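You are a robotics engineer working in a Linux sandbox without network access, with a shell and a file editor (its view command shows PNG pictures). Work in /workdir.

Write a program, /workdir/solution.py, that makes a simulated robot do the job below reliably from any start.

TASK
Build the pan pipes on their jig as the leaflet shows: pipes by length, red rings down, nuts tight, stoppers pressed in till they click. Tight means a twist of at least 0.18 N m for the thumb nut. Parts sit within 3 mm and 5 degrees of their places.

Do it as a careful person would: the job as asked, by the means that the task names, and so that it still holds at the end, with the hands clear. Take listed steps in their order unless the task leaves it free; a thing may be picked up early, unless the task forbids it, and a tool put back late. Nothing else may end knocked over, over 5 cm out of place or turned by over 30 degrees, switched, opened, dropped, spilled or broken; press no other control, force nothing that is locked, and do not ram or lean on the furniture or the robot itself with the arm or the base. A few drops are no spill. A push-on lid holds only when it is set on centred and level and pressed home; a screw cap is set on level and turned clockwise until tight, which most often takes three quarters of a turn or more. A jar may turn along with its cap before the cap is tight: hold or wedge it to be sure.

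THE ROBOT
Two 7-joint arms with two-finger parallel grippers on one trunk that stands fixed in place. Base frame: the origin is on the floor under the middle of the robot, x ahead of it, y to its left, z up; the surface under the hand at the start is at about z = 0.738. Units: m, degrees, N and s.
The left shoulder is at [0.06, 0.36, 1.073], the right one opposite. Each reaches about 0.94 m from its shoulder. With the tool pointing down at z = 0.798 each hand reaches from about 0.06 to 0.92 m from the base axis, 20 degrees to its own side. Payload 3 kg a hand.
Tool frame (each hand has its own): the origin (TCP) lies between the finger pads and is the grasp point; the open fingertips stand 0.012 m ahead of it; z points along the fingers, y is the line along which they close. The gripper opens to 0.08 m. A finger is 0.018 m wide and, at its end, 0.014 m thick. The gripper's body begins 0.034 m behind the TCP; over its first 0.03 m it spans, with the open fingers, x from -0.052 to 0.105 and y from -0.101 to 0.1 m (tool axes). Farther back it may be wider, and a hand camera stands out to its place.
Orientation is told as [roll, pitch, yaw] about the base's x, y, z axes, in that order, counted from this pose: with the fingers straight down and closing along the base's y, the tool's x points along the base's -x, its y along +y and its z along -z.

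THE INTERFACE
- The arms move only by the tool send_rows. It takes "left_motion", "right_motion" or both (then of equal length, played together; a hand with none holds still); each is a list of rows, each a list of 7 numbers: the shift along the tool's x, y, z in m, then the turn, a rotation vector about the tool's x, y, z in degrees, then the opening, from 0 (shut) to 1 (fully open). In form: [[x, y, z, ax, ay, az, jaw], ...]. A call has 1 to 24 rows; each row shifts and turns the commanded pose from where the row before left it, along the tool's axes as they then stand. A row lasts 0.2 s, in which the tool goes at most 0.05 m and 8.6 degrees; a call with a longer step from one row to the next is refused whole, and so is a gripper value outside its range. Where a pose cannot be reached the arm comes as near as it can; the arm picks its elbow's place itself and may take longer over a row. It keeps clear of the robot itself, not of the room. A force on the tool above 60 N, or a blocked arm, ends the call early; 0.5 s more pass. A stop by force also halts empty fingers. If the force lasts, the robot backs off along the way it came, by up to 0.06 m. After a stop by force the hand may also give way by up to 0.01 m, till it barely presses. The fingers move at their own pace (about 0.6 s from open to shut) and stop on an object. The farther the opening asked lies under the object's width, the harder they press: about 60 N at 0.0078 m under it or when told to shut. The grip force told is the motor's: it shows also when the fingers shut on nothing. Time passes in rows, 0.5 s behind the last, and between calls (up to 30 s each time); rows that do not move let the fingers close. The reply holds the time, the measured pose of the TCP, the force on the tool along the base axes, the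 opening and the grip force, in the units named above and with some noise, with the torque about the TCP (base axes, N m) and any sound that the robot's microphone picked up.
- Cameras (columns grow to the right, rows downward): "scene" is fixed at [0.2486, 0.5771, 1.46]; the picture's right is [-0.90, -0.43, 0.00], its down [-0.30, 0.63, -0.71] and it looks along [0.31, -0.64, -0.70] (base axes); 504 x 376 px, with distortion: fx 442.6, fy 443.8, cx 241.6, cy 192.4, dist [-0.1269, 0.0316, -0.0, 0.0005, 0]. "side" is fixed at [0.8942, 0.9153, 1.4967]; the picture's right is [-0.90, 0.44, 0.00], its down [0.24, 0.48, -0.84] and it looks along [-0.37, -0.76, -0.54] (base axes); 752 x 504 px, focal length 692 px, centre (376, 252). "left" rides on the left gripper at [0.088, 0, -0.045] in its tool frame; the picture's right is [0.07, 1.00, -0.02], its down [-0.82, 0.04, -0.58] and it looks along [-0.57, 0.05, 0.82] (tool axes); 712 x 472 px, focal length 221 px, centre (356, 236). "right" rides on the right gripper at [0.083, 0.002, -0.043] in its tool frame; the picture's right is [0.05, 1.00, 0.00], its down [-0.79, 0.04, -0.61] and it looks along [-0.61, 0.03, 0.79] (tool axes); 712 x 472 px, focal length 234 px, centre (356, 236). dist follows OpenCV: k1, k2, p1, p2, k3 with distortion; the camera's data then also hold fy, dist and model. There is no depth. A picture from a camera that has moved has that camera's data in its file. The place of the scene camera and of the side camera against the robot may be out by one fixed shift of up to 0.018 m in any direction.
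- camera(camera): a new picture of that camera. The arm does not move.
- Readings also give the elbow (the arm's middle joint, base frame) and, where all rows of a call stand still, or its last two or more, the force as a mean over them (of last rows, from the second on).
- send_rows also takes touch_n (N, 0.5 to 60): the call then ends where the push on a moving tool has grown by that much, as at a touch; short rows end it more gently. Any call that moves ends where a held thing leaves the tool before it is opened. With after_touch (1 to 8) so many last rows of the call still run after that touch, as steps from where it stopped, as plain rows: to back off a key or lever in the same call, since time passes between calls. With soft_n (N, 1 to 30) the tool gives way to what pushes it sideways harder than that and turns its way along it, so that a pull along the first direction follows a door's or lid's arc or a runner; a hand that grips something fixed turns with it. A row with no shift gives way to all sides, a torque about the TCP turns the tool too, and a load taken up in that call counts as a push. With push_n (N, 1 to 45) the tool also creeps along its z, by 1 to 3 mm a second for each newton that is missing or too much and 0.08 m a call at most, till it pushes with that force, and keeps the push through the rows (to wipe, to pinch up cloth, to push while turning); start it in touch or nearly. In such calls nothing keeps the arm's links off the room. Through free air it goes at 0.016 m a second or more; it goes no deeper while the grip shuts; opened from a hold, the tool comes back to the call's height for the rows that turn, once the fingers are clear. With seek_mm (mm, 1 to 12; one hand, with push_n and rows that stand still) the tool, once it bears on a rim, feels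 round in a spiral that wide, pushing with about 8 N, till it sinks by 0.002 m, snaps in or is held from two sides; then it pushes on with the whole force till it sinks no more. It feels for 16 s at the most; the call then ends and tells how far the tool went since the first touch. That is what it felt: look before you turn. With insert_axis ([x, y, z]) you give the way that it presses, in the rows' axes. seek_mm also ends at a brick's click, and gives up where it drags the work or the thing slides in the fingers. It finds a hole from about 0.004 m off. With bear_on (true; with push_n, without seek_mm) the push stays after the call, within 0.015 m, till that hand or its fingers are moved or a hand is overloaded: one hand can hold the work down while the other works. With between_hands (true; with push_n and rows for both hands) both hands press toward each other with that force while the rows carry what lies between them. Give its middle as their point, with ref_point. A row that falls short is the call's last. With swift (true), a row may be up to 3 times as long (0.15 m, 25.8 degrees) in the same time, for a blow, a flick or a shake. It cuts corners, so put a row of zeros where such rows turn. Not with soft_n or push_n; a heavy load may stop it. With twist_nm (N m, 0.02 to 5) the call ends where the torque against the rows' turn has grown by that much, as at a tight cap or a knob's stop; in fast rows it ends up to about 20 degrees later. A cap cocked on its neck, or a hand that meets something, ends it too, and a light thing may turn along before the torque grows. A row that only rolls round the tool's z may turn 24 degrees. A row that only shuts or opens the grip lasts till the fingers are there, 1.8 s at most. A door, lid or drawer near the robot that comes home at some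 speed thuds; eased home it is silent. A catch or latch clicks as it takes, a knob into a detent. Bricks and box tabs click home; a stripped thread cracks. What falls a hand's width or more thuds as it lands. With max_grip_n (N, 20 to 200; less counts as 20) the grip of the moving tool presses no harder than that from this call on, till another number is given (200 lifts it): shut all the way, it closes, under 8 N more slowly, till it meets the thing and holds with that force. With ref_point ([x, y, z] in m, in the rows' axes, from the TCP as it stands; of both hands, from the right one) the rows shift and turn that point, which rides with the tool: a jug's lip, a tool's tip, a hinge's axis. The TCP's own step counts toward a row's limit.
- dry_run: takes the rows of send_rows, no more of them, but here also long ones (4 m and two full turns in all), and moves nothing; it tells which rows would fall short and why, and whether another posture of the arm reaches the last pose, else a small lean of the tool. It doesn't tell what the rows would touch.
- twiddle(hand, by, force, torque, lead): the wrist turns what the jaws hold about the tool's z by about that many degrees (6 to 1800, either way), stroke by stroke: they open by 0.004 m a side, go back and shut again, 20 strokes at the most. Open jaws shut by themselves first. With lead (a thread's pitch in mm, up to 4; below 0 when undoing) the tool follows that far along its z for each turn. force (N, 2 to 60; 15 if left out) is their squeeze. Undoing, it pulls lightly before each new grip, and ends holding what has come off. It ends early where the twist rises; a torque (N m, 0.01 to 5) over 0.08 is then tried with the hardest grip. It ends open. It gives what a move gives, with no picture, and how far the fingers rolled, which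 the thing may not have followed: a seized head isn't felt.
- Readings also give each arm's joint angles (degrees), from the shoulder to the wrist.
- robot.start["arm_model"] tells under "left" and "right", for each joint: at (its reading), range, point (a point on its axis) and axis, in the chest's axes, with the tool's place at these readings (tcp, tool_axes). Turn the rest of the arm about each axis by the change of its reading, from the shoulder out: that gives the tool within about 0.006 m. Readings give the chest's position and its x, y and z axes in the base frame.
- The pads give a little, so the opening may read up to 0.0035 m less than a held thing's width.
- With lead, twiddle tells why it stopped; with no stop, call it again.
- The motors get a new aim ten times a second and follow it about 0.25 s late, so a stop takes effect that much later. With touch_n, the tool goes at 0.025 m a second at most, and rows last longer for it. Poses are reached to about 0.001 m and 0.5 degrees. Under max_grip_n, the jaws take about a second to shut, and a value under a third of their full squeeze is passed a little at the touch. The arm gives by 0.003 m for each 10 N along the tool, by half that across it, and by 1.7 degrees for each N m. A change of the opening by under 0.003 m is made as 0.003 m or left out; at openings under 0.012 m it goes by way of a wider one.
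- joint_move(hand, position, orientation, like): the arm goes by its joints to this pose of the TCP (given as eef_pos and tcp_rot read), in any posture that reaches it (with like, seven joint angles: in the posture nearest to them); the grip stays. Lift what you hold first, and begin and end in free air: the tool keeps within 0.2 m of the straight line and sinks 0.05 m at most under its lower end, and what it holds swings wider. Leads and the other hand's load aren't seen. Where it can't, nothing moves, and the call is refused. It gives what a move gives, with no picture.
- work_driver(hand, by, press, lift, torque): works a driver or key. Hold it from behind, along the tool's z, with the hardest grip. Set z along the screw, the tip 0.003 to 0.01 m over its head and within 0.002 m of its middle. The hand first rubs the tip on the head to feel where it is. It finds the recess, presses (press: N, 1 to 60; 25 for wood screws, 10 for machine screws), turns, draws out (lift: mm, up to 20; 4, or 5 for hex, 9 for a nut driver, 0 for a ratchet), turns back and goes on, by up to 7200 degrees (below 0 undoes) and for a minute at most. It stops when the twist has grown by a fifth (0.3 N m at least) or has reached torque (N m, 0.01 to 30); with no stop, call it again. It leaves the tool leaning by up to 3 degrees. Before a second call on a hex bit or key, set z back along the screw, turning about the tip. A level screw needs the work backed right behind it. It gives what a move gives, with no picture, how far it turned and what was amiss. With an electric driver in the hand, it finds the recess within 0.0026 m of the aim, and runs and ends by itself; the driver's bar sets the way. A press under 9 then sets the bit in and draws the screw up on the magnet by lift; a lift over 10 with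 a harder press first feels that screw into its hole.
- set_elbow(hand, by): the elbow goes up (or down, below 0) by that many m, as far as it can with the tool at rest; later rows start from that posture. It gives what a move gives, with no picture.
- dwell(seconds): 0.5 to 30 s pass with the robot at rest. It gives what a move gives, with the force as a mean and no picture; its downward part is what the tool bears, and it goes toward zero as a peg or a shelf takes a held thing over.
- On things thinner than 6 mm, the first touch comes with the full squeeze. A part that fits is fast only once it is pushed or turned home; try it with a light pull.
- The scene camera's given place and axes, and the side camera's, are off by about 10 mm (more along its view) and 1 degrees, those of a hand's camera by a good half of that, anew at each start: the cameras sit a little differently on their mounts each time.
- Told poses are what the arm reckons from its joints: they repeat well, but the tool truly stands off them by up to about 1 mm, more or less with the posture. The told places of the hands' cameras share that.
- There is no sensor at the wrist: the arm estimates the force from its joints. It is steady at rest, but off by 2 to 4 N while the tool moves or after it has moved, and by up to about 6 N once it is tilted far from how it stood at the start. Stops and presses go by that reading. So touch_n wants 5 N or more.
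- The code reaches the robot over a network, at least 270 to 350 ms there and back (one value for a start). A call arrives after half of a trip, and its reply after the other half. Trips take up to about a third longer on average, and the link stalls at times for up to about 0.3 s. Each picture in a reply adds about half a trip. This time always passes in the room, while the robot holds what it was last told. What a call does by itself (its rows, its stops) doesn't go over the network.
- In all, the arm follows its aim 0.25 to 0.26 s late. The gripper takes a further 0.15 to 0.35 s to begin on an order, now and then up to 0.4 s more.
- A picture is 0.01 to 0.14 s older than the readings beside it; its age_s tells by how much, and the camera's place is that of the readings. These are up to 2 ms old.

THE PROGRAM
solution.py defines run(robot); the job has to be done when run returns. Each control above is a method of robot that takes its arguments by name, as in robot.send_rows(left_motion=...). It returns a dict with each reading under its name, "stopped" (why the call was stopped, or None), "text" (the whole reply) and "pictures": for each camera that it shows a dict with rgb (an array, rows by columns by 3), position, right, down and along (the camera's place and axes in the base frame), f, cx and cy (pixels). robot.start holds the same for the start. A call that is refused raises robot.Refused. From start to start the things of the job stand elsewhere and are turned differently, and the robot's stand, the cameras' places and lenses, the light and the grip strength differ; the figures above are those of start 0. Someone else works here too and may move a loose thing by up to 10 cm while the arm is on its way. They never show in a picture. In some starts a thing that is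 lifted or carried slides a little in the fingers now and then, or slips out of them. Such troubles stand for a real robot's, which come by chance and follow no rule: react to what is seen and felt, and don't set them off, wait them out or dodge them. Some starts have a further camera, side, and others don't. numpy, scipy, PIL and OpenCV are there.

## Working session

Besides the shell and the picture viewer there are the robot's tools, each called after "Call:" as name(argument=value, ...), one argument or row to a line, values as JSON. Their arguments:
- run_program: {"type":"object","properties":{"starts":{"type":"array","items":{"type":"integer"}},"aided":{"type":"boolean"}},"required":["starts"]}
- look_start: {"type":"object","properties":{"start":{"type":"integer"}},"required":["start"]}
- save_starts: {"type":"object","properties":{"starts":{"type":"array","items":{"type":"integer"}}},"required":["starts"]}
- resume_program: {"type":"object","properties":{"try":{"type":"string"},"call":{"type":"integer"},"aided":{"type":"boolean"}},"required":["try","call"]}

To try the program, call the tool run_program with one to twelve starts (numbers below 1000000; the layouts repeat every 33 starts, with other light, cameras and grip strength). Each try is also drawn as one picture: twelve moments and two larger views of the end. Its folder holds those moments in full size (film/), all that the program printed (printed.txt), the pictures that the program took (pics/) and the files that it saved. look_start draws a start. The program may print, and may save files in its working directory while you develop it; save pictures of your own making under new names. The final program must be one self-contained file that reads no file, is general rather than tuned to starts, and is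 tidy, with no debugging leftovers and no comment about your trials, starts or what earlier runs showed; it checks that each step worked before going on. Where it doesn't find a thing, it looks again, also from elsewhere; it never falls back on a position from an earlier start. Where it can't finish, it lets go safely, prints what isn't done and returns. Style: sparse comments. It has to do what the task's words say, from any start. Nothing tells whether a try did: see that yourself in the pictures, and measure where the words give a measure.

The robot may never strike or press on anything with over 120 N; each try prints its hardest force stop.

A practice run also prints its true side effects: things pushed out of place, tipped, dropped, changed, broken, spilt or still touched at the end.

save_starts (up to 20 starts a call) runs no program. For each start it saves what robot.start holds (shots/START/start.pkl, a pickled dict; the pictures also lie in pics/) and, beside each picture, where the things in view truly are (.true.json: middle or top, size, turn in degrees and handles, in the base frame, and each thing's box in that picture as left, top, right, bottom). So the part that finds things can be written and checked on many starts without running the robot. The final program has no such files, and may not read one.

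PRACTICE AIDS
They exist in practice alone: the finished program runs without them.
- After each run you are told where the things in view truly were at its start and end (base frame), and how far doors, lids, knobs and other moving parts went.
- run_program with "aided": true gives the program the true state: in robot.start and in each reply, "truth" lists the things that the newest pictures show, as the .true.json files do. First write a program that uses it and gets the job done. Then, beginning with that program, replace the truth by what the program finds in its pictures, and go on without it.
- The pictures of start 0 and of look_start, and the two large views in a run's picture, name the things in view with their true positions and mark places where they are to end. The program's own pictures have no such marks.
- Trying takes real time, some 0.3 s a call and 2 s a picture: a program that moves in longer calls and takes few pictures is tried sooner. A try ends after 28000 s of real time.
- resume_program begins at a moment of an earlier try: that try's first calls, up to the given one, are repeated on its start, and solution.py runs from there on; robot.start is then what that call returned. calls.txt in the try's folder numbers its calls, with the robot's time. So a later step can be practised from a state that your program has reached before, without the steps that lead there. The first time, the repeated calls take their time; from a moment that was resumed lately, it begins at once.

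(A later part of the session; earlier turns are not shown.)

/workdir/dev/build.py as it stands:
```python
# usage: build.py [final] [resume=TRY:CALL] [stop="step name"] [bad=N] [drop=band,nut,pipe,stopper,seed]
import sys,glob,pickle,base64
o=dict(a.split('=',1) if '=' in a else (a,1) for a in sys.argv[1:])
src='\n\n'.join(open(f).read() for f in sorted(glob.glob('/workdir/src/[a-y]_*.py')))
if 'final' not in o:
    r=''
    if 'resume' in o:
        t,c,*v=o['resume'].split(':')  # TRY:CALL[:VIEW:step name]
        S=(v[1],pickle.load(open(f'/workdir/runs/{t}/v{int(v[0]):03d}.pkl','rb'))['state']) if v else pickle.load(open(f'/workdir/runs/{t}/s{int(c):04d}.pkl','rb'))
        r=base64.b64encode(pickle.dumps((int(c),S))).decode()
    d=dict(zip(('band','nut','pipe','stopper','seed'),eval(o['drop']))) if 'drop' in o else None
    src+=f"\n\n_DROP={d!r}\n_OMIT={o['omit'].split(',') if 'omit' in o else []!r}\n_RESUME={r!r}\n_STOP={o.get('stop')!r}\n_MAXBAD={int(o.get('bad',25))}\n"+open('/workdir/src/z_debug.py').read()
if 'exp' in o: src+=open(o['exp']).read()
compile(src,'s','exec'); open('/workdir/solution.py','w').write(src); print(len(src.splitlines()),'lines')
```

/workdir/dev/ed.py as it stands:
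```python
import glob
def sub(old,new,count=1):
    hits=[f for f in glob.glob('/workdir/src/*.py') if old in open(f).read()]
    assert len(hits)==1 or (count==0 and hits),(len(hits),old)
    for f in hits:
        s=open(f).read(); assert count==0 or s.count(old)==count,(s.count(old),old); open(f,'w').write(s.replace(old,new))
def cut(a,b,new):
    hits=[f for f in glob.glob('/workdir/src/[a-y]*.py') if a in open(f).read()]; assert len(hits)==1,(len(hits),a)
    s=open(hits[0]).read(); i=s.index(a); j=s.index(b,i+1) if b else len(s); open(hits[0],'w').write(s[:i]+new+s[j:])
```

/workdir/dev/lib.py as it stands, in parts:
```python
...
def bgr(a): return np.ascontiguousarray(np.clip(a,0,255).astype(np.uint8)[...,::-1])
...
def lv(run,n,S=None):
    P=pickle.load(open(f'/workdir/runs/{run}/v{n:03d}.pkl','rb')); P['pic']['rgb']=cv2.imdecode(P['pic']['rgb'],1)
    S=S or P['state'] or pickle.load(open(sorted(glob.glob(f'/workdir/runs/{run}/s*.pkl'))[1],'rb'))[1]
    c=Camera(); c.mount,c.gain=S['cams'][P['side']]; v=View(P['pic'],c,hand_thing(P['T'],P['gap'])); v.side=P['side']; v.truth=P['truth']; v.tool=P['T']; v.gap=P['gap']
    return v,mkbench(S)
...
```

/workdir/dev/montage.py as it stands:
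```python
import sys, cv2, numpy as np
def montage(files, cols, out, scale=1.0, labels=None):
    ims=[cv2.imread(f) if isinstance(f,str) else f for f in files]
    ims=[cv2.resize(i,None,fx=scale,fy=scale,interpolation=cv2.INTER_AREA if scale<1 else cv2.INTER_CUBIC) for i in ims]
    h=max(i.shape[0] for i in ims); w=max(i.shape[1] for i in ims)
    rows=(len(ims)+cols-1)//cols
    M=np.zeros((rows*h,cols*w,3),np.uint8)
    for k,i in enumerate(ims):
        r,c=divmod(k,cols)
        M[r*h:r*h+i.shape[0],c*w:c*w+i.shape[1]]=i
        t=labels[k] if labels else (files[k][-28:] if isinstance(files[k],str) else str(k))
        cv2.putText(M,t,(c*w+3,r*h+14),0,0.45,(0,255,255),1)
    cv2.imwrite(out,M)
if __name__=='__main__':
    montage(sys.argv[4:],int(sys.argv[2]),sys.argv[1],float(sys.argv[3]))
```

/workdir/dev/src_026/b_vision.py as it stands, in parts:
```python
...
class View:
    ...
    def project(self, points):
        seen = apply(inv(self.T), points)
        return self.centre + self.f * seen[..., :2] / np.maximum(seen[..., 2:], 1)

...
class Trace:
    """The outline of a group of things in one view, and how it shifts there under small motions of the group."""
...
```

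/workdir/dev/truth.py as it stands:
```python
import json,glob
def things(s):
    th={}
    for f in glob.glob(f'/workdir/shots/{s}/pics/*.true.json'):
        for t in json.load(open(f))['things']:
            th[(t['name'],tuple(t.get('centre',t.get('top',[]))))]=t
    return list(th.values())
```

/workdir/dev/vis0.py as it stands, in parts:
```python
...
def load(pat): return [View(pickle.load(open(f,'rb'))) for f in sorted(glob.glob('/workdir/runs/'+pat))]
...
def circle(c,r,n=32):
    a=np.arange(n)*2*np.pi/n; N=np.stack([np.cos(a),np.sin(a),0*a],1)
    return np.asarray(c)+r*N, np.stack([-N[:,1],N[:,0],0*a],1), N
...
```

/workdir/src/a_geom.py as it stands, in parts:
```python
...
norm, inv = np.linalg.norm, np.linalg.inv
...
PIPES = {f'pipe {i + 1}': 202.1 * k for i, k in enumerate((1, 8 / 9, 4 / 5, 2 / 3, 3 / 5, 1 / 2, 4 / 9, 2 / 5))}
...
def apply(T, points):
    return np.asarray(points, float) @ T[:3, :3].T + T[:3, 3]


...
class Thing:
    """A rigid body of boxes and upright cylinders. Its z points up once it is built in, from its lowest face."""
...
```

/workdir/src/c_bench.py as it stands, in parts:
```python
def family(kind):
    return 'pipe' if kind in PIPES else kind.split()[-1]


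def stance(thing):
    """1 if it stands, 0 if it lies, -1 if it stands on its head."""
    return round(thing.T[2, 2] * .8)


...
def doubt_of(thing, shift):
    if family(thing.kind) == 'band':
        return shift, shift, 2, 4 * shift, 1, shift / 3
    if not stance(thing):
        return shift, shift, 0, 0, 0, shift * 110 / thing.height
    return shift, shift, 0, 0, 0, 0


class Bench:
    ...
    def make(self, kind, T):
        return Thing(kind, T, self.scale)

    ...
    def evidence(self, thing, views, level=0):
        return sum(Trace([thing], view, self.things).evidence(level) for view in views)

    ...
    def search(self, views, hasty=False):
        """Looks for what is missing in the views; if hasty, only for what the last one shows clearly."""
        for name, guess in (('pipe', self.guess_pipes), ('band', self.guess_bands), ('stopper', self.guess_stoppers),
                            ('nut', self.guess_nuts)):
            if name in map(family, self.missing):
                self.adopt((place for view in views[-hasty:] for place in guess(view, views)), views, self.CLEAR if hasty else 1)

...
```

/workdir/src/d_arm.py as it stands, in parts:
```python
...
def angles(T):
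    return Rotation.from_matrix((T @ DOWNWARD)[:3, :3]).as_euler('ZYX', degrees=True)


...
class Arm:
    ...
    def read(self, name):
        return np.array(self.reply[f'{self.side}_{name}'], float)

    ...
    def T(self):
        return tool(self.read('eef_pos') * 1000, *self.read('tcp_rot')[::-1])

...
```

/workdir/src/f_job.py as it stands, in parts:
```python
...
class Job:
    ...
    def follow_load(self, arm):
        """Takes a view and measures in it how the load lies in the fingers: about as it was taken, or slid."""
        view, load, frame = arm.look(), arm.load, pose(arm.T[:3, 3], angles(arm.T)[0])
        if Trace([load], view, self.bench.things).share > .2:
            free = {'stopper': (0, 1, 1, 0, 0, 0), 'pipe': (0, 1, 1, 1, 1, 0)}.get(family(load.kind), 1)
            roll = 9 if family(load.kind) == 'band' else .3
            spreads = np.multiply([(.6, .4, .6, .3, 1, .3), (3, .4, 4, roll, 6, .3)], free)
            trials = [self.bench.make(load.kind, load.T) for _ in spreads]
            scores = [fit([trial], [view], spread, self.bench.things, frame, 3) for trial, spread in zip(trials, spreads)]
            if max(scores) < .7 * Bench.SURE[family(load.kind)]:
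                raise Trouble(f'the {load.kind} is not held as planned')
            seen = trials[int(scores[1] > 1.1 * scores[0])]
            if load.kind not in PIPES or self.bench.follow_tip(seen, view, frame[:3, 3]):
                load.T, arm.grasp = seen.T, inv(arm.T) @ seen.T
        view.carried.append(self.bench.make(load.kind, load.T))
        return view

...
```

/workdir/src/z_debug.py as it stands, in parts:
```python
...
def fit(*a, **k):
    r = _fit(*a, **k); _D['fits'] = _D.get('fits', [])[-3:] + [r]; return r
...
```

```bash
cd /workdir/dev; cat sv; cat lib.py | head -50; cat > hv <<'E'
#!/usr/bin/env python3
# hv COLS RUN:view ... crops about the hand with held thing + post drawn (state of next view)
import os; os.environ['OMP_NUM_THREADS']='1'
from lib import *
ims=[]
for a in sys.argv[2:]:
    w=a.split(':'); run=w[0] or run; n=int(w[1]); v,b=lv(run,n); D=pickle.load(open(f'/workdir/runs/{run}/v{n:03d}.pkl','rb')); N=pickle.load(open(f'/workdir/runs/{run}/v{n+1:03d}.pkl','rb'))
    p=apply(D['T'],[0,0,16]); r=32; b=lv(run,n+1)[1]
    th=[b.make(k,D['T']@inv(N['T'])@T) for k,T in N['state']['held']]+b.built[1:2] if len(w)>2 else []
    px=r*v.f/max(apply(inv(v.T),p)[2],30); W=160; k=W/px; c=(v.project(p[None])[0]+.5)*k
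    im=cv2.warpAffine(bgr(v.rgb*v.camera.gain*1.25),np.array([[k,0,W-c[0]+k/2],[0,k,W-c[1]+k/2]]),(2*W,2*W),flags=cv2.INTER_CUBIC)
    for t in th:
        for u in (Trace([t],v,b.things+th).uv+.5)*k-c+[W,W]: cv2.circle(im,(int(u[0]),int(u[1])),0,(255,255,0),-1)
    ims.append(im)
montage(ims,int(sys.argv[1]),'m.png')
E
chmod +x hv; ./hv 4 027_start5:53 :54 :55 :57 :56:+ :54:+ :55:+ :57:+
```

```text
#!/usr/bin/env python3
# sv COLS RUN:view ... : views with loose and held things drawn (state of the next view if RUN:view+)
from lib import *
ims=[]
for a in sys.argv[2:]:
    run,n=a.split(':'); k=int(n.strip('+')); v,b=lv(run,k)
    if '+' in n: b=lv(run,k+1)[1]; b.held=[]
    im=full(v,b.loose+b.held,b.things)[20:452,106:606]; ims.append(cv2.resize(im,None,fx=.8,fy=.8,interpolation=cv2.INTER_AREA))
montage(ims,int(sys.argv[1]),'m.png')
import glob,pickle,time,sys,os
sys.path.insert(0,'/workdir/dev')
exec('\n\n'.join(open(f).read() for f in sorted(glob.glob('/workdir/src/[a-y]_*.py'))))
from montage import montage
np.set_printoptions(precision=2,suppress=True,linewidth=170)
_FLIP=np.diag([-1.,1,-1,1])
def mkcam(cal=None):
    c=Camera()
    if cal is not None: c.mount=twist(np.r_[cal[:3]*1000,np.degrees(cal[3:6])])
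    return c
def loadv(pat,cams):
    V=[]
    for f in sorted(glob.glob('/workdir/runs/'+pat)):
        P=pickle.load(open(f,'rb')); h='left' if '_left_' in f else 'right'; r=P['readings']
        T=pose(np.array(r[h+'_eef_pos'])*1000,*r[h+'_tcp_rot'][::-1])@_FLIP
        v=View(P,cams[h],hand_thing(T,r[h+'_finger_gap']*1000)); v.side=h; v.name=os.path.basename(f)[:-4]; v.truth=P.get('truth'); V.append(v)
    return V
def bgr(a): return np.ascontiguousarray(np.clip(a,0,255).astype(np.uint8)[...,::-1])
def draw(v,things,scene=(),k=3,m=25,crop=True,size=None):
    g=v.camera.gain if v.camera.gain is not None else 1.2
    uv=np.vstack([Trace([t],v,list(scene)+list(things)).uv for t in things]+[np.zeros((0,2))])
    if size and len(uv): k=float(np.clip(size/(np.ptp(uv,axis=0).max()+14),.3,8)); m=int(7*k)
    im=cv2.resize(bgr(v.rgb*g*1.1),None,fx=k,fy=k,interpolation=cv2.INTER_CUBIC); uv=(uv+.5)*k-.5
    for u in uv: cv2.circle(im,tuple(int(round(x)) for x in u),1 if k>1.5 else 0,(255,255,0),-1)
    if crop and len(uv):
        lo=np.maximum(uv.min(0).astype(int)-m,0); hi=uv.max(0).astype(int)+m; im=im[lo[1]:hi[1],lo[0]:hi[0]]
    elif crop: im=cv2.resize(im,(150,100))
    return cv2.rotate(im,cv2.ROTATE_180)
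CAL5=pickle.load(open('/workdir/dev/cal5.pkl','rb')); FR=pickle.load(open('/workdir/dev/frames.pkl','rb'))
STARTS=[1,3,4,7,8,14,17,18,33,36,43,67]
def load5(st):
    cams={h:mkcam(CAL5[st,h]) for h in('left','right')}
    V=loadv(f'005_start{st}/p*.pkl',cams); c,u,s=FR[st]
    rings=Thing('rings',pose(np.array(c)*1000-[0,0,10.2*s],heading(u)),s)
    for h in cams:
        g=rings.world([(x,y,0) for x in range(-200,201,10) for y in range(-50,51,10)])
        cams[h].gain=128/np.median(np.vstack([sample(v.rgb,v.project(g[v.shows(g)])) for v in V if v.side==h and 'cal' in v.name]),0)
    return V,rings
def load0(pat):
    cams={h:mkcam(np.load(f'/workdir/dev/cal0_{h}.npy')) for h in('left','right')}
    C=loadv('004_start0/p0[01][02]*cal.pkl',cams)
    rings=Thing('rings',pose([603.2,-24.1,747.7],82.78)@pose([0,100,0]),.975)
    for h in cams:
        g=rings.world([(x,y,0) for x in range(-200,201,10) for y in range(-50,51,10)])
        cams[h].gain=128/np.median(np.vstack([sample(v.rgb,v.project(g[v.shows(g)])) for v in C if v.side==h]),0)
    return loadv(pat,cams),rings
def drawm(v,things,scene=(),size=300):
    T=Trace(list(things),v,scene); uv=T.uv
    w=T.weight; T.weight=np.eye(len(uv)); sc=T.match()[0]
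    k=float(np.clip(size/(np.ptp(uv,axis=0).max()+10),.3,10)); m=int(5*k)
```

View /workdir/dev/m.png

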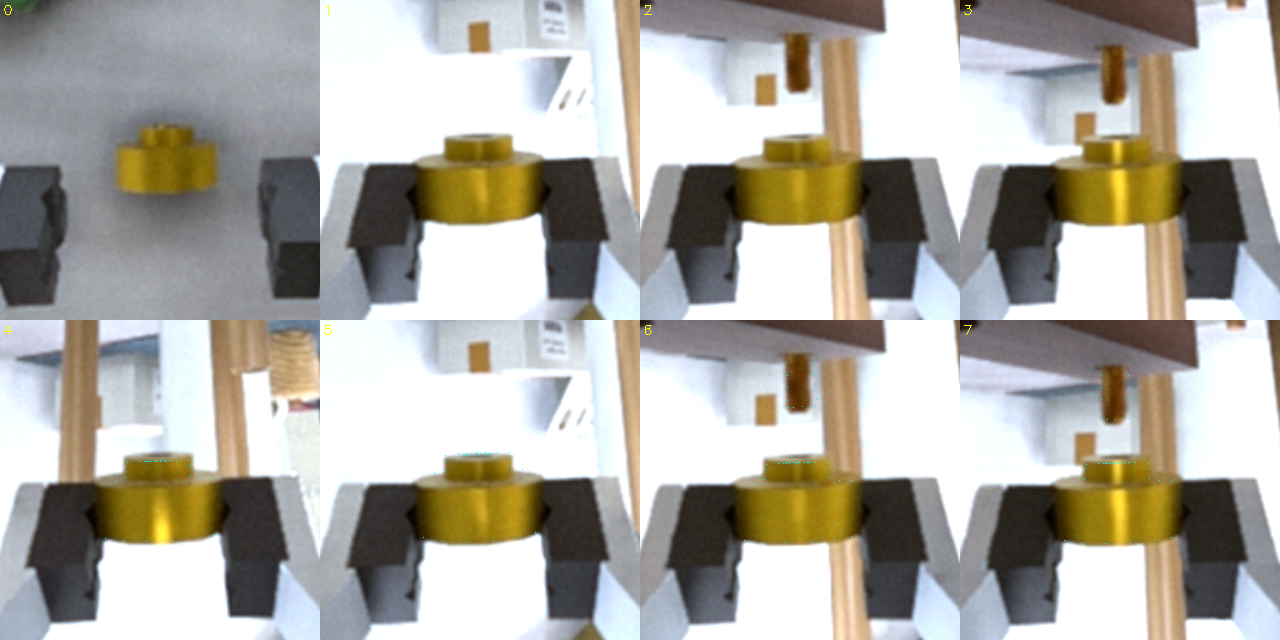

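```bash
cd /workdir/dev; for r in 4 16 9 13 18; do echo == $r; awk '/PLAN/{f=($0 ~ /.nut., 0,/ && $0 ~ /build/)} f&&/picked|load moved|descend left|reached/' /workdir/runs/027_start$r/log.txt | sed 's/.*tip//; s/score.*//; s/.*descend left/D/; s/off.*//; s/.*picked//; s/.*reached//' | tr -s ' ' | tr '\n' ' ' | cut -c1-700; echo; done
```

```text
== 4
D 0.9   True [ 1.49 1.24 -3.29 8.79 0. -0. ]  gap 23.0 of 25.2  [-2.45 -0.09 -0.04]   [-0.02 0.64 -0.14]  D 13.5   [-0.2 -0.07 0.24]   [ 0.47 -0.28 0.44]  D 13.2   [-0.33 0.1 -0.43]   [ 0.11 0.26 -0.05]  D 13.3   [-0.06 -0.23 0.42]   [-0.04 0.06 -0.15]  D 13.6   [-0.22 -0.17 -0.07]   [ 0.34 -0.06 -0.18]  D 13.6   [-0.22 -0.11 -0.09]   [0.18 0.02 0.07]  D 13.6   [0.03 0.12 0.19]   [ 0.18 0.03 -0.25]  D 6.8  D -0.9  

== 16
 False [ 0. 1.19 -3.87 -0.97 0. 0. ] D 0.4   True [ 1.13 0.03 0.37 -0.46 -0. 0. ]  gap 22.7 of 24.7  [-0.69 0.09 0.13]   [-0.35 -0.11 0.57]  D 12.1   [0.02 0.06 0.02]   [-0.23 -0.23 0.49]  D 12.0   [ 0.1 0.1 -0.3]   [-0.25 0.12 0.06]  D 12.3   [ 0.07 0.12 -0.31]   [-0.05 -0.16 0.32]  D 12.3   [ 0.2 0.12 -0.34]   [-0.03 -0.21 -0.04]  D 12.2   [ 0.2 0.06 -0.02]   [-0.19 -0.22 0.16]  D 12.3   [0.08 0.48 0. ]   [-0.47 -0.73 0.1 ]  D 12.6   [0.23 0.63 0.01]   [ 0.01 -0.34 0.03]  D 12.3   [ 0.3 0.45 -0.46]   [ 1.74 -0.36 0.73]  D 6.6  D 0.8  

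== 9
D -0.4   True [ 0.96 -1.14 -1.75 4.86 0. -0. ]  gap 22.6 of 24.9  [ 0.14 -0.83 -0.12]   [-0.06 -0.31 0.03]  D 12.0   [ 0.24 -0.03 0.34]   [-0.03 0.45 -0.27]  D 11.7   [ 0.23 -0.31 0.04]   [-0.18 0.05 -0.17]  D 5.9  D -0.7  

== 13
 False [ -0.78 3.46 -14.51 23.51 87.75 23.51] 

== 18
 False [ -0.13 -0.87 -11.27 127.28 0. 127.28] 
```

```bash
cd /workdir/dev; cat > t64.py <<'E'
from lib import *
import re
def views(run,pat):
    L=open(f'/workdir/runs/{run}/log.txt').read().split('\n'); out=[]
    for i,l in enumerate(L):
        if 'PLAN' in l and re.search(pat,l):
            seg=[]
            for m in L[i+1:]:
                if 'PLAN' in m or 'STEP' in m: break
                seg.append(m)
            ob=[int(m.split()[3][1:]) for m in seg if ' look ' in m and 'observe' in m]
            if any('reached True' in m for m in seg) and len(ob)==2: out.append(ob)
    return out
for pat in ("'nut', 0,","'nut', 1,"):
  for run in ['027_start%d'%i for i in (4,5,9,16,13,18)]:
    for ob in views(run,pat)[:2]:
        V=[lv(run,n)[0] for n in ob]; b=lv(run,ob[1])[1]
        t=min((t for t in b.loose if t.kind=='nut'),key=lambda t:norm(t.middle-V[1].carried[0].T[:3,3])); b.loose.remove(t)
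        fit([t],V,np.maximum(doubt_of(t,2),(0,0,2,0,0,0)),b.things,rounds=3)
        o=[]
        for sol in (0,1)[:2-stance(t)]:
            best=[]
            for r in (np.arange(11,12.6,.15) if sol==0 else np.arange(5.6,6.9,.15)):
                S=t.solids.copy(); S[sol,3:5]=r
                if sol: S[0,3:5]=o[0][1]
                u=Thing('nut',t.T.copy(),t.scale,(S,t.holes))
                u.T[2,3]=b.mat+(0 if stance(t) else 12*b.scale)
                fit([u],V,doubt_of(u,1),b.things,rounds=2); best.append((b.evidence(u,V),r))
            o.append(max(best))
        print(run,stance(t),'%.3f'%b.scale,np.array(o).round(2).tolist(),'z %.1f'%(t.T[2,3]-b.mat))
E
OMP_NUM_THREADS=1 python3 t64.py
```

```text
027_start4 0 1.025 [[22.27, 11.6], [22.52, 6.2]] z 9.2
027_start5 0 0.992 [[21.63, 11.0], [22.53, 6.2]] z 5.1
027_start5 0 0.992 [[24.76, 11.15], [25.8, 5.9]] z 4.5
027_start9 0 1.013 [[28.13, 11.75], [28.25, 6.35]] z 10.3
027_start16 0 1.004 [[24.09, 11.9], [24.14, 6.35]] z 8.9
027_start4 1 1.025 [[43.27, 12.05]] z -0.5
027_start5 1 0.992 [[39.85, 11.9]] z -0.4
027_start5 1 0.992 [[43.33, 11.9]] z -0.7
027_start9 1 1.013 [[13.2, 11.45]] z -10.3
027_start16 1 1.004 [[44.64, 12.05]] z 0.2
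027_start13 1 1.039 [[46.49, 11.9]] z -0.1
027_start13 1 1.039 [[46.51, 11.9]] z -0.1
027_start18 1 0.986 [[46.89, 11.75]] z -0.4
027_start18 1 0.986 [[44.57, 11.75]] z -0.6
```

```bash
cd /workdir/dev; python3 - <<'E'
from ed import *
sub("""            free = {'stopper': (0, 1, 1, 0, 0, 0), 'pipe': (0, 1, 1, 1, 1, 0)}.get(family(load.kind), 1)
""","""            edge_on = load.kind == 'stopper' or load.kind == 'nut' and angles(arm.T)[1] < -30
            free = (0, 1, 1, 0, 0, 0) if edge_on else (0, 1, 1, 1, 1, 0) if load.kind in PIPES else 1
""")
E
for r in 13 18 9; do ./sm 027_start$r | grep nut; done; grep -n "look v\|PLAN" ../runs/027_start13/log.txt | tail -32 | cut -c1-110 | head -24
```

```text
#91 199s flip a nut:
#110 241s fit right nut:* [r1 c12] [r1 c16] MISSED d6.8 w.33
#201 412s fit left nut: [r-1 c19 rest nut] d-3.7 [r0 c22] dry [r-1 c26 rest nut] [r1 c13] d12.7 noi d11.2 noi d5.7 w.21 w.56
#204 437s flip a nut:
#223 476s fit right nut:**** [l1 c7] d4.1 w.00 w-.01 w-.01 w-.01 w.15 w.04 w.14 w-.08 w.26 w.17 w.20 w-.04 w.22 w.31
#375 750s fit left nut: [r-1 c17 rest nut] sw34 d-3.1 [r0 c24] dry [r-1 c21 rest nut] [l1 c23] d4.5 w.00 w.01 w.00 w.03 w.02 w-.01 w-.01 w-.01 w.10 w-.01 w-.02 w.39
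#91 201s flip a nut:
#110 244s fit right nut:* [r1 c11] d5.5 MISSED sw27 w.13 w-.12 w.20 w.33
#216 460s fit left nut: [l1 c12] sw30 [l-1 c18 rest nut] sw36 d-3.2 [r0 c23] sw-45 d12.0 noi sw-44 d11.7 noi sw-44 d5.9 sw-34 w.01 w.00 w.04 w.00 w.18 w.09 w-.02 w.20 w.26 w.38
116: 183.1 #81   look v025 right follow_load
120: 188.1 #84   look v026 right follow_load
127: 195.0 #88   look v027 right follow_load
132: 199.4 #91   look v028 right fit_part
136: 205.0 #94   look v029 right observe
138: 208.3 #97   look v030 right observe
157: 247.9 #114   look v031 right look_at
161: 247.9 #114  PLAN 0s ('right', 'nut', 1, 'cost 12', 'at', [-106.0, 63.0, 6.0], '[530.2 -294.4 760.7 | 7.3 
163: 252.3 #117   look v032 right observe
165: 252.3 #117  PLAN 0s ('right', 'nut', 1, 'cost 16', 'at', [-236.0, -25.0, 6.0], '[602.1 -439.9 760.7 | -52
167: 256.6 #120   look v033 right observe
169: 260.1 #123   look v034 right observe
181: 279.5 #132   look v035 right follow_load
185: 284.2 #135   look v036 right follow_load
198: 296.9 #144   look v037 right tighten
260: 412.0 #201  PLAN 1s ('right', 'nut', -1, 'cost 19', 'at', [-107.0, 62.0, 6.0], '[527.7 -295.7 762.4 | -15
262: 416.3 #204   look v038 right observe
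264: 419.6 #207   look v039 right observe
279: 446.4 #218  PLAN 0s ('right', 'nut', 0, 'cost 22', 'at', [159.0, 63.0, 12.0], '[563.8 -12.5 763.0 | 112.3
283: 454.5 #223   look v040 right observe
285: 454.5 #223  PLAN 1s ('right', 'nut', -1, 'cost 26', 'at', [140.0, 55.0, 6.0], '[572.4 -38.8 762.4 | 82.3 
287: 459.7 #226   look v041 right observe
289: 459.7 #226  PLAN 0s ('right', 'nut', 1, 'cost 13', 'at', [140.0, 56.0, 6.0], '[571.9 -42.0 760.7 | 82.3 0
291: 463.3 #229   look v042 right observe
```

```bash
cd /workdir/dev; grep "look v\|PLAN" ../runs/027_start18/log.txt | tail -13 | cut -c1-100; grep "look v" ../runs/027_start13/log.txt | tail -9 | cut -c1-60
```

```text
 749.5 #375  PLAN 1s ('right', 'nut', -1, 'cost 17', 'at', [-114.0, 63.0, 6.0], '[532.1 7.0 768.9 | 
 766.8 #382   look v057 right observe
 770.3 #385   look v058 right observe
 791.5 #395  PLAN 0s ('right', 'nut', 0, 'cost 24', 'at', [-167.0, 66.0, 12.0], '[537.9 -57.8 769.5 
 799.8 #400   look v059 right observe
 799.8 #400  PLAN 1s ('right', 'nut', -1, 'cost 21', 'at', [-150.0, 67.0, 6.0], '[532.1 -28.7 768.9 
 809.9 #404   look v060 right observe
 809.9 #404  PLAN 0s ('left', 'nut', 1, 'cost 23', 'at', [-150.0, 66.0, 6.0], '[534.7 -31.1 767.2 | 
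 829.6 #412   look v061 left observe
 833.1 #415   look v062 left observe
 853.0 #424   look v063 left follow_load
 857.0 #427   look v064 left follow_load
 873.0 #436   look v065 left tighten
 463.3 #229   look v042 right observe
 466.8 #232   look v043 right observe
 483.6 #240   look v044 right follow_load
 487.5 #243   look v045 right follow_load
 498.9 #251   look v046 right follow_load
 502.8 #254   look v047 right follow_load
 514.7 #262   look v048 right follow_load
 518.6 #265   look v049 right follow_load
 531.3 #274   look v050 right tighten
```

```bash
cd /workdir/dev; ./cv 5 027_start13:40:140,55,6:25 :41:140,55,6:25 :42:140,55,6:25 :43:140,55,6:25 :50:130,-102,85:30 027_start18:59:-150,67,6:25 :60:-150,67,6:25 :61:-150,67,6:25 :62:-150,67,6:25 :65:130,-102,85:30
```

```text
(no output)
```

View /workdir/dev/m.png

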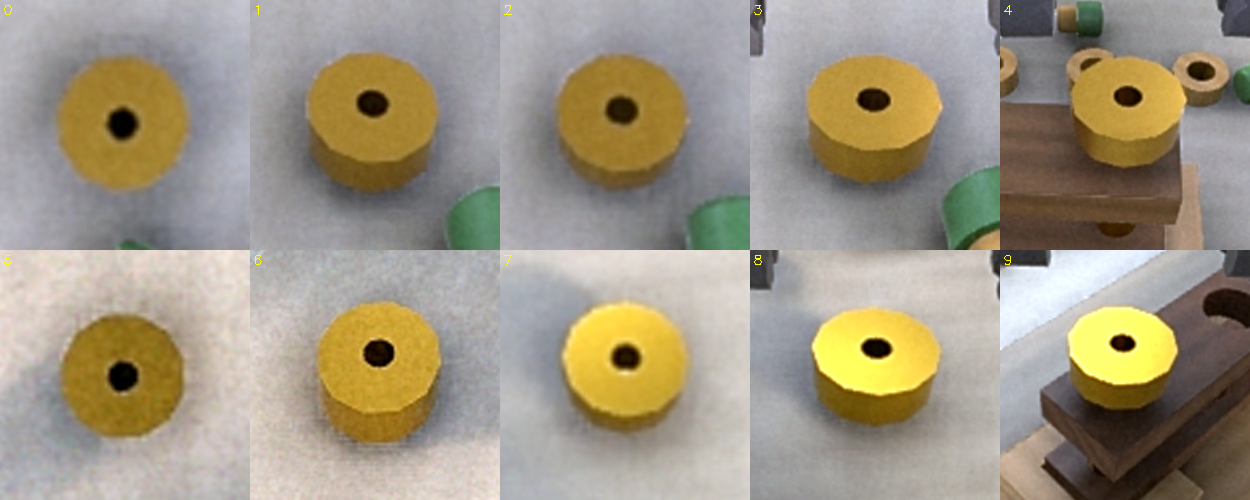

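```bash
cd /workdir/dev; cat t11.py | head -20; ls ../runs | grep -E '^01[89]|^02[0-7]' | tr '\n' ' '; cp -r ../src src_027; python3 build.py
```

```text
# initial search on recorded tours
from lib import *
from truth import things as TT
cv2.setNumThreads(1)
NM={'cane pipe':'pipe','thumb nut':'nut','pipe stopper':'stopper','post band':'band','plain band':'band'}
def rep(name,st,B,t):
    err={}
    for x in TT(st):
        if x['name'] in NM: err[NM[x['name']]]=max(err.get(NM[x['name']],0),min([round(norm(l.middle-np.array(x['centre'])*1000)) for l in B.loose if family(l.kind)==NM[x['name']]] or [999]))
    print(name,'missing',B.missing,err,'%.0fs'%(time.time()-t),flush=True)
for a in sys.argv[1:]:
    if a.isdigit():
        st=int(a); V,r=load5(st); fit([r],V[2:9],(1,1,1,0,0,.3,.5)); B=Bench(r); U=[V[2],V[7],V[8],V[9],V[15],V[16],V[17]]
    else:
        st=int(a.split('start')[1]); U=[lv(a,n) for n in ((1,4,6,7,8,11,13,14) if a<'010' else (1,4,6,7,8,9,12,14,15,16))]; B=U[0][1]; B.loose=[]; U=[u[0] for u in U]
    t=time.time(); B.search(U); rep(a,st,B,t)
018_start0 018_start10 018_start17 018_start2 018_start3 018_start5 019_start11 019_start13 019_start15 019_start4 019_start6 019_start7 019_start8 019_start9 020_start16 020_start18 020_start19 020_start5 021_start11 022_start3 022_start8 023_start1 023_start10 023_start14 023_start17 023_start18 023_start2 024_start0 024_start13 024_start15 024_start16 024_start18 024_start3 024_start5 024_start9 025_start0 025_start1 025_start10 025_start14 025_start16 025_start2 025_start3 025_start4 025_start6 025_start7 025_start8 025_start9 026_start11 026_start13 026_start16 026_start18 026_start19 026_start5 027_start13 027_start16 027_start18 027_start4 027_start5 027_start9 1932 lines
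```

```bash
cd /workdir/dev; grep -n "edge_on" ../src/*.py; export OMP_NUM_THREADS=1; (python3 t11.py 018_start0 018_start10 018_start17 018_start2 018_start3 019_start11 019_start13 019_start15 019_start4 > /tmp/a.txt 2>&1 &  python3 t11.py 019_start6 019_start7 019_start8 019_start9 020_start16 020_start18 020_start19 020_start5 023_start1 023_start14 > /tmp/b.txt 2>&1; wait); cat /tmp/a.txt /tmp/b.txt
```

```text
../src/f_job.py:150:            edge_on = load.kind == 'stopper' or load.kind == 'nut' and angles(arm.T)[1] < -30
../src/f_job.py:151:            free = (0, 1, 1, 0, 0, 0) if edge_on else (0, 1, 1, 1, 1, 0) if load.kind in PIPES else 1
018_start0 missing [] {'band': 1, 'pipe': 1, 'nut': 1, 'stopper': 1} 26s
018_start10 missing [] {'band': 2, 'pipe': 1, 'nut': 1, 'stopper': 1} 25s
018_start17 missing [] {'band': 2, 'pipe': 1, 'nut': 1, 'stopper': 1} 26s
018_start2 missing [] {'band': 2, 'pipe': 2, 'nut': 1, 'stopper': 1} 27s
018_start3 missing [] {'band': 1, 'pipe': 1, 'nut': 1, 'stopper': 1} 26s
019_start11 missing [] {'band': 3, 'pipe': 2, 'nut': 1, 'stopper': 1} 27s
019_start13 missing [] {'band': 1, 'pipe': 1, 'nut': 1, 'stopper': 1} 28s
019_start15 missing [] {'band': 1, 'pipe': 2, 'nut': 1, 'stopper': 1} 30s
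019_start4 missing [] {'band': 3, 'pipe': 2, 'nut': 2, 'stopper': 2} 26s
019_start6 missing [] {'band': 1, 'pipe': 2, 'nut': 1, 'stopper': 1} 26s
019_start7 missing [] {'band': 1, 'pipe': 1, 'nut': 1, 'stopper': 1} 26s
019_start8 missing [] {'band': 1, 'pipe': 1, 'nut': 1, 'stopper': 1} 26s
019_start9 missing [] {'band': 2, 'pipe': 2, 'nut': 2, 'stopper': 2} 28s
020_start16 missing [] {'band': 2, 'pipe': 2, 'nut': 1, 'stopper': 1} 26s
020_start18 missing [] {'band': 1, 'pipe': 2, 'nut': 2, 'stopper': 1} 28s
020_start19 missing [] {'band': 2, 'pipe': 1, 'nut': 1, 'stopper': 1} 28s
020_start5 missing [] {'band': 1, 'pipe': 3, 'nut': 1, 'stopper': 1} 28s
023_start1 missing [] {'band': 3, 'pipe': 2, 'nut': 1, 'stopper': 2} 26s
023_start14 missing [] {'band': 2, 'pipe': 2, 'nut': 1, 'stopper': 2} 28s
```

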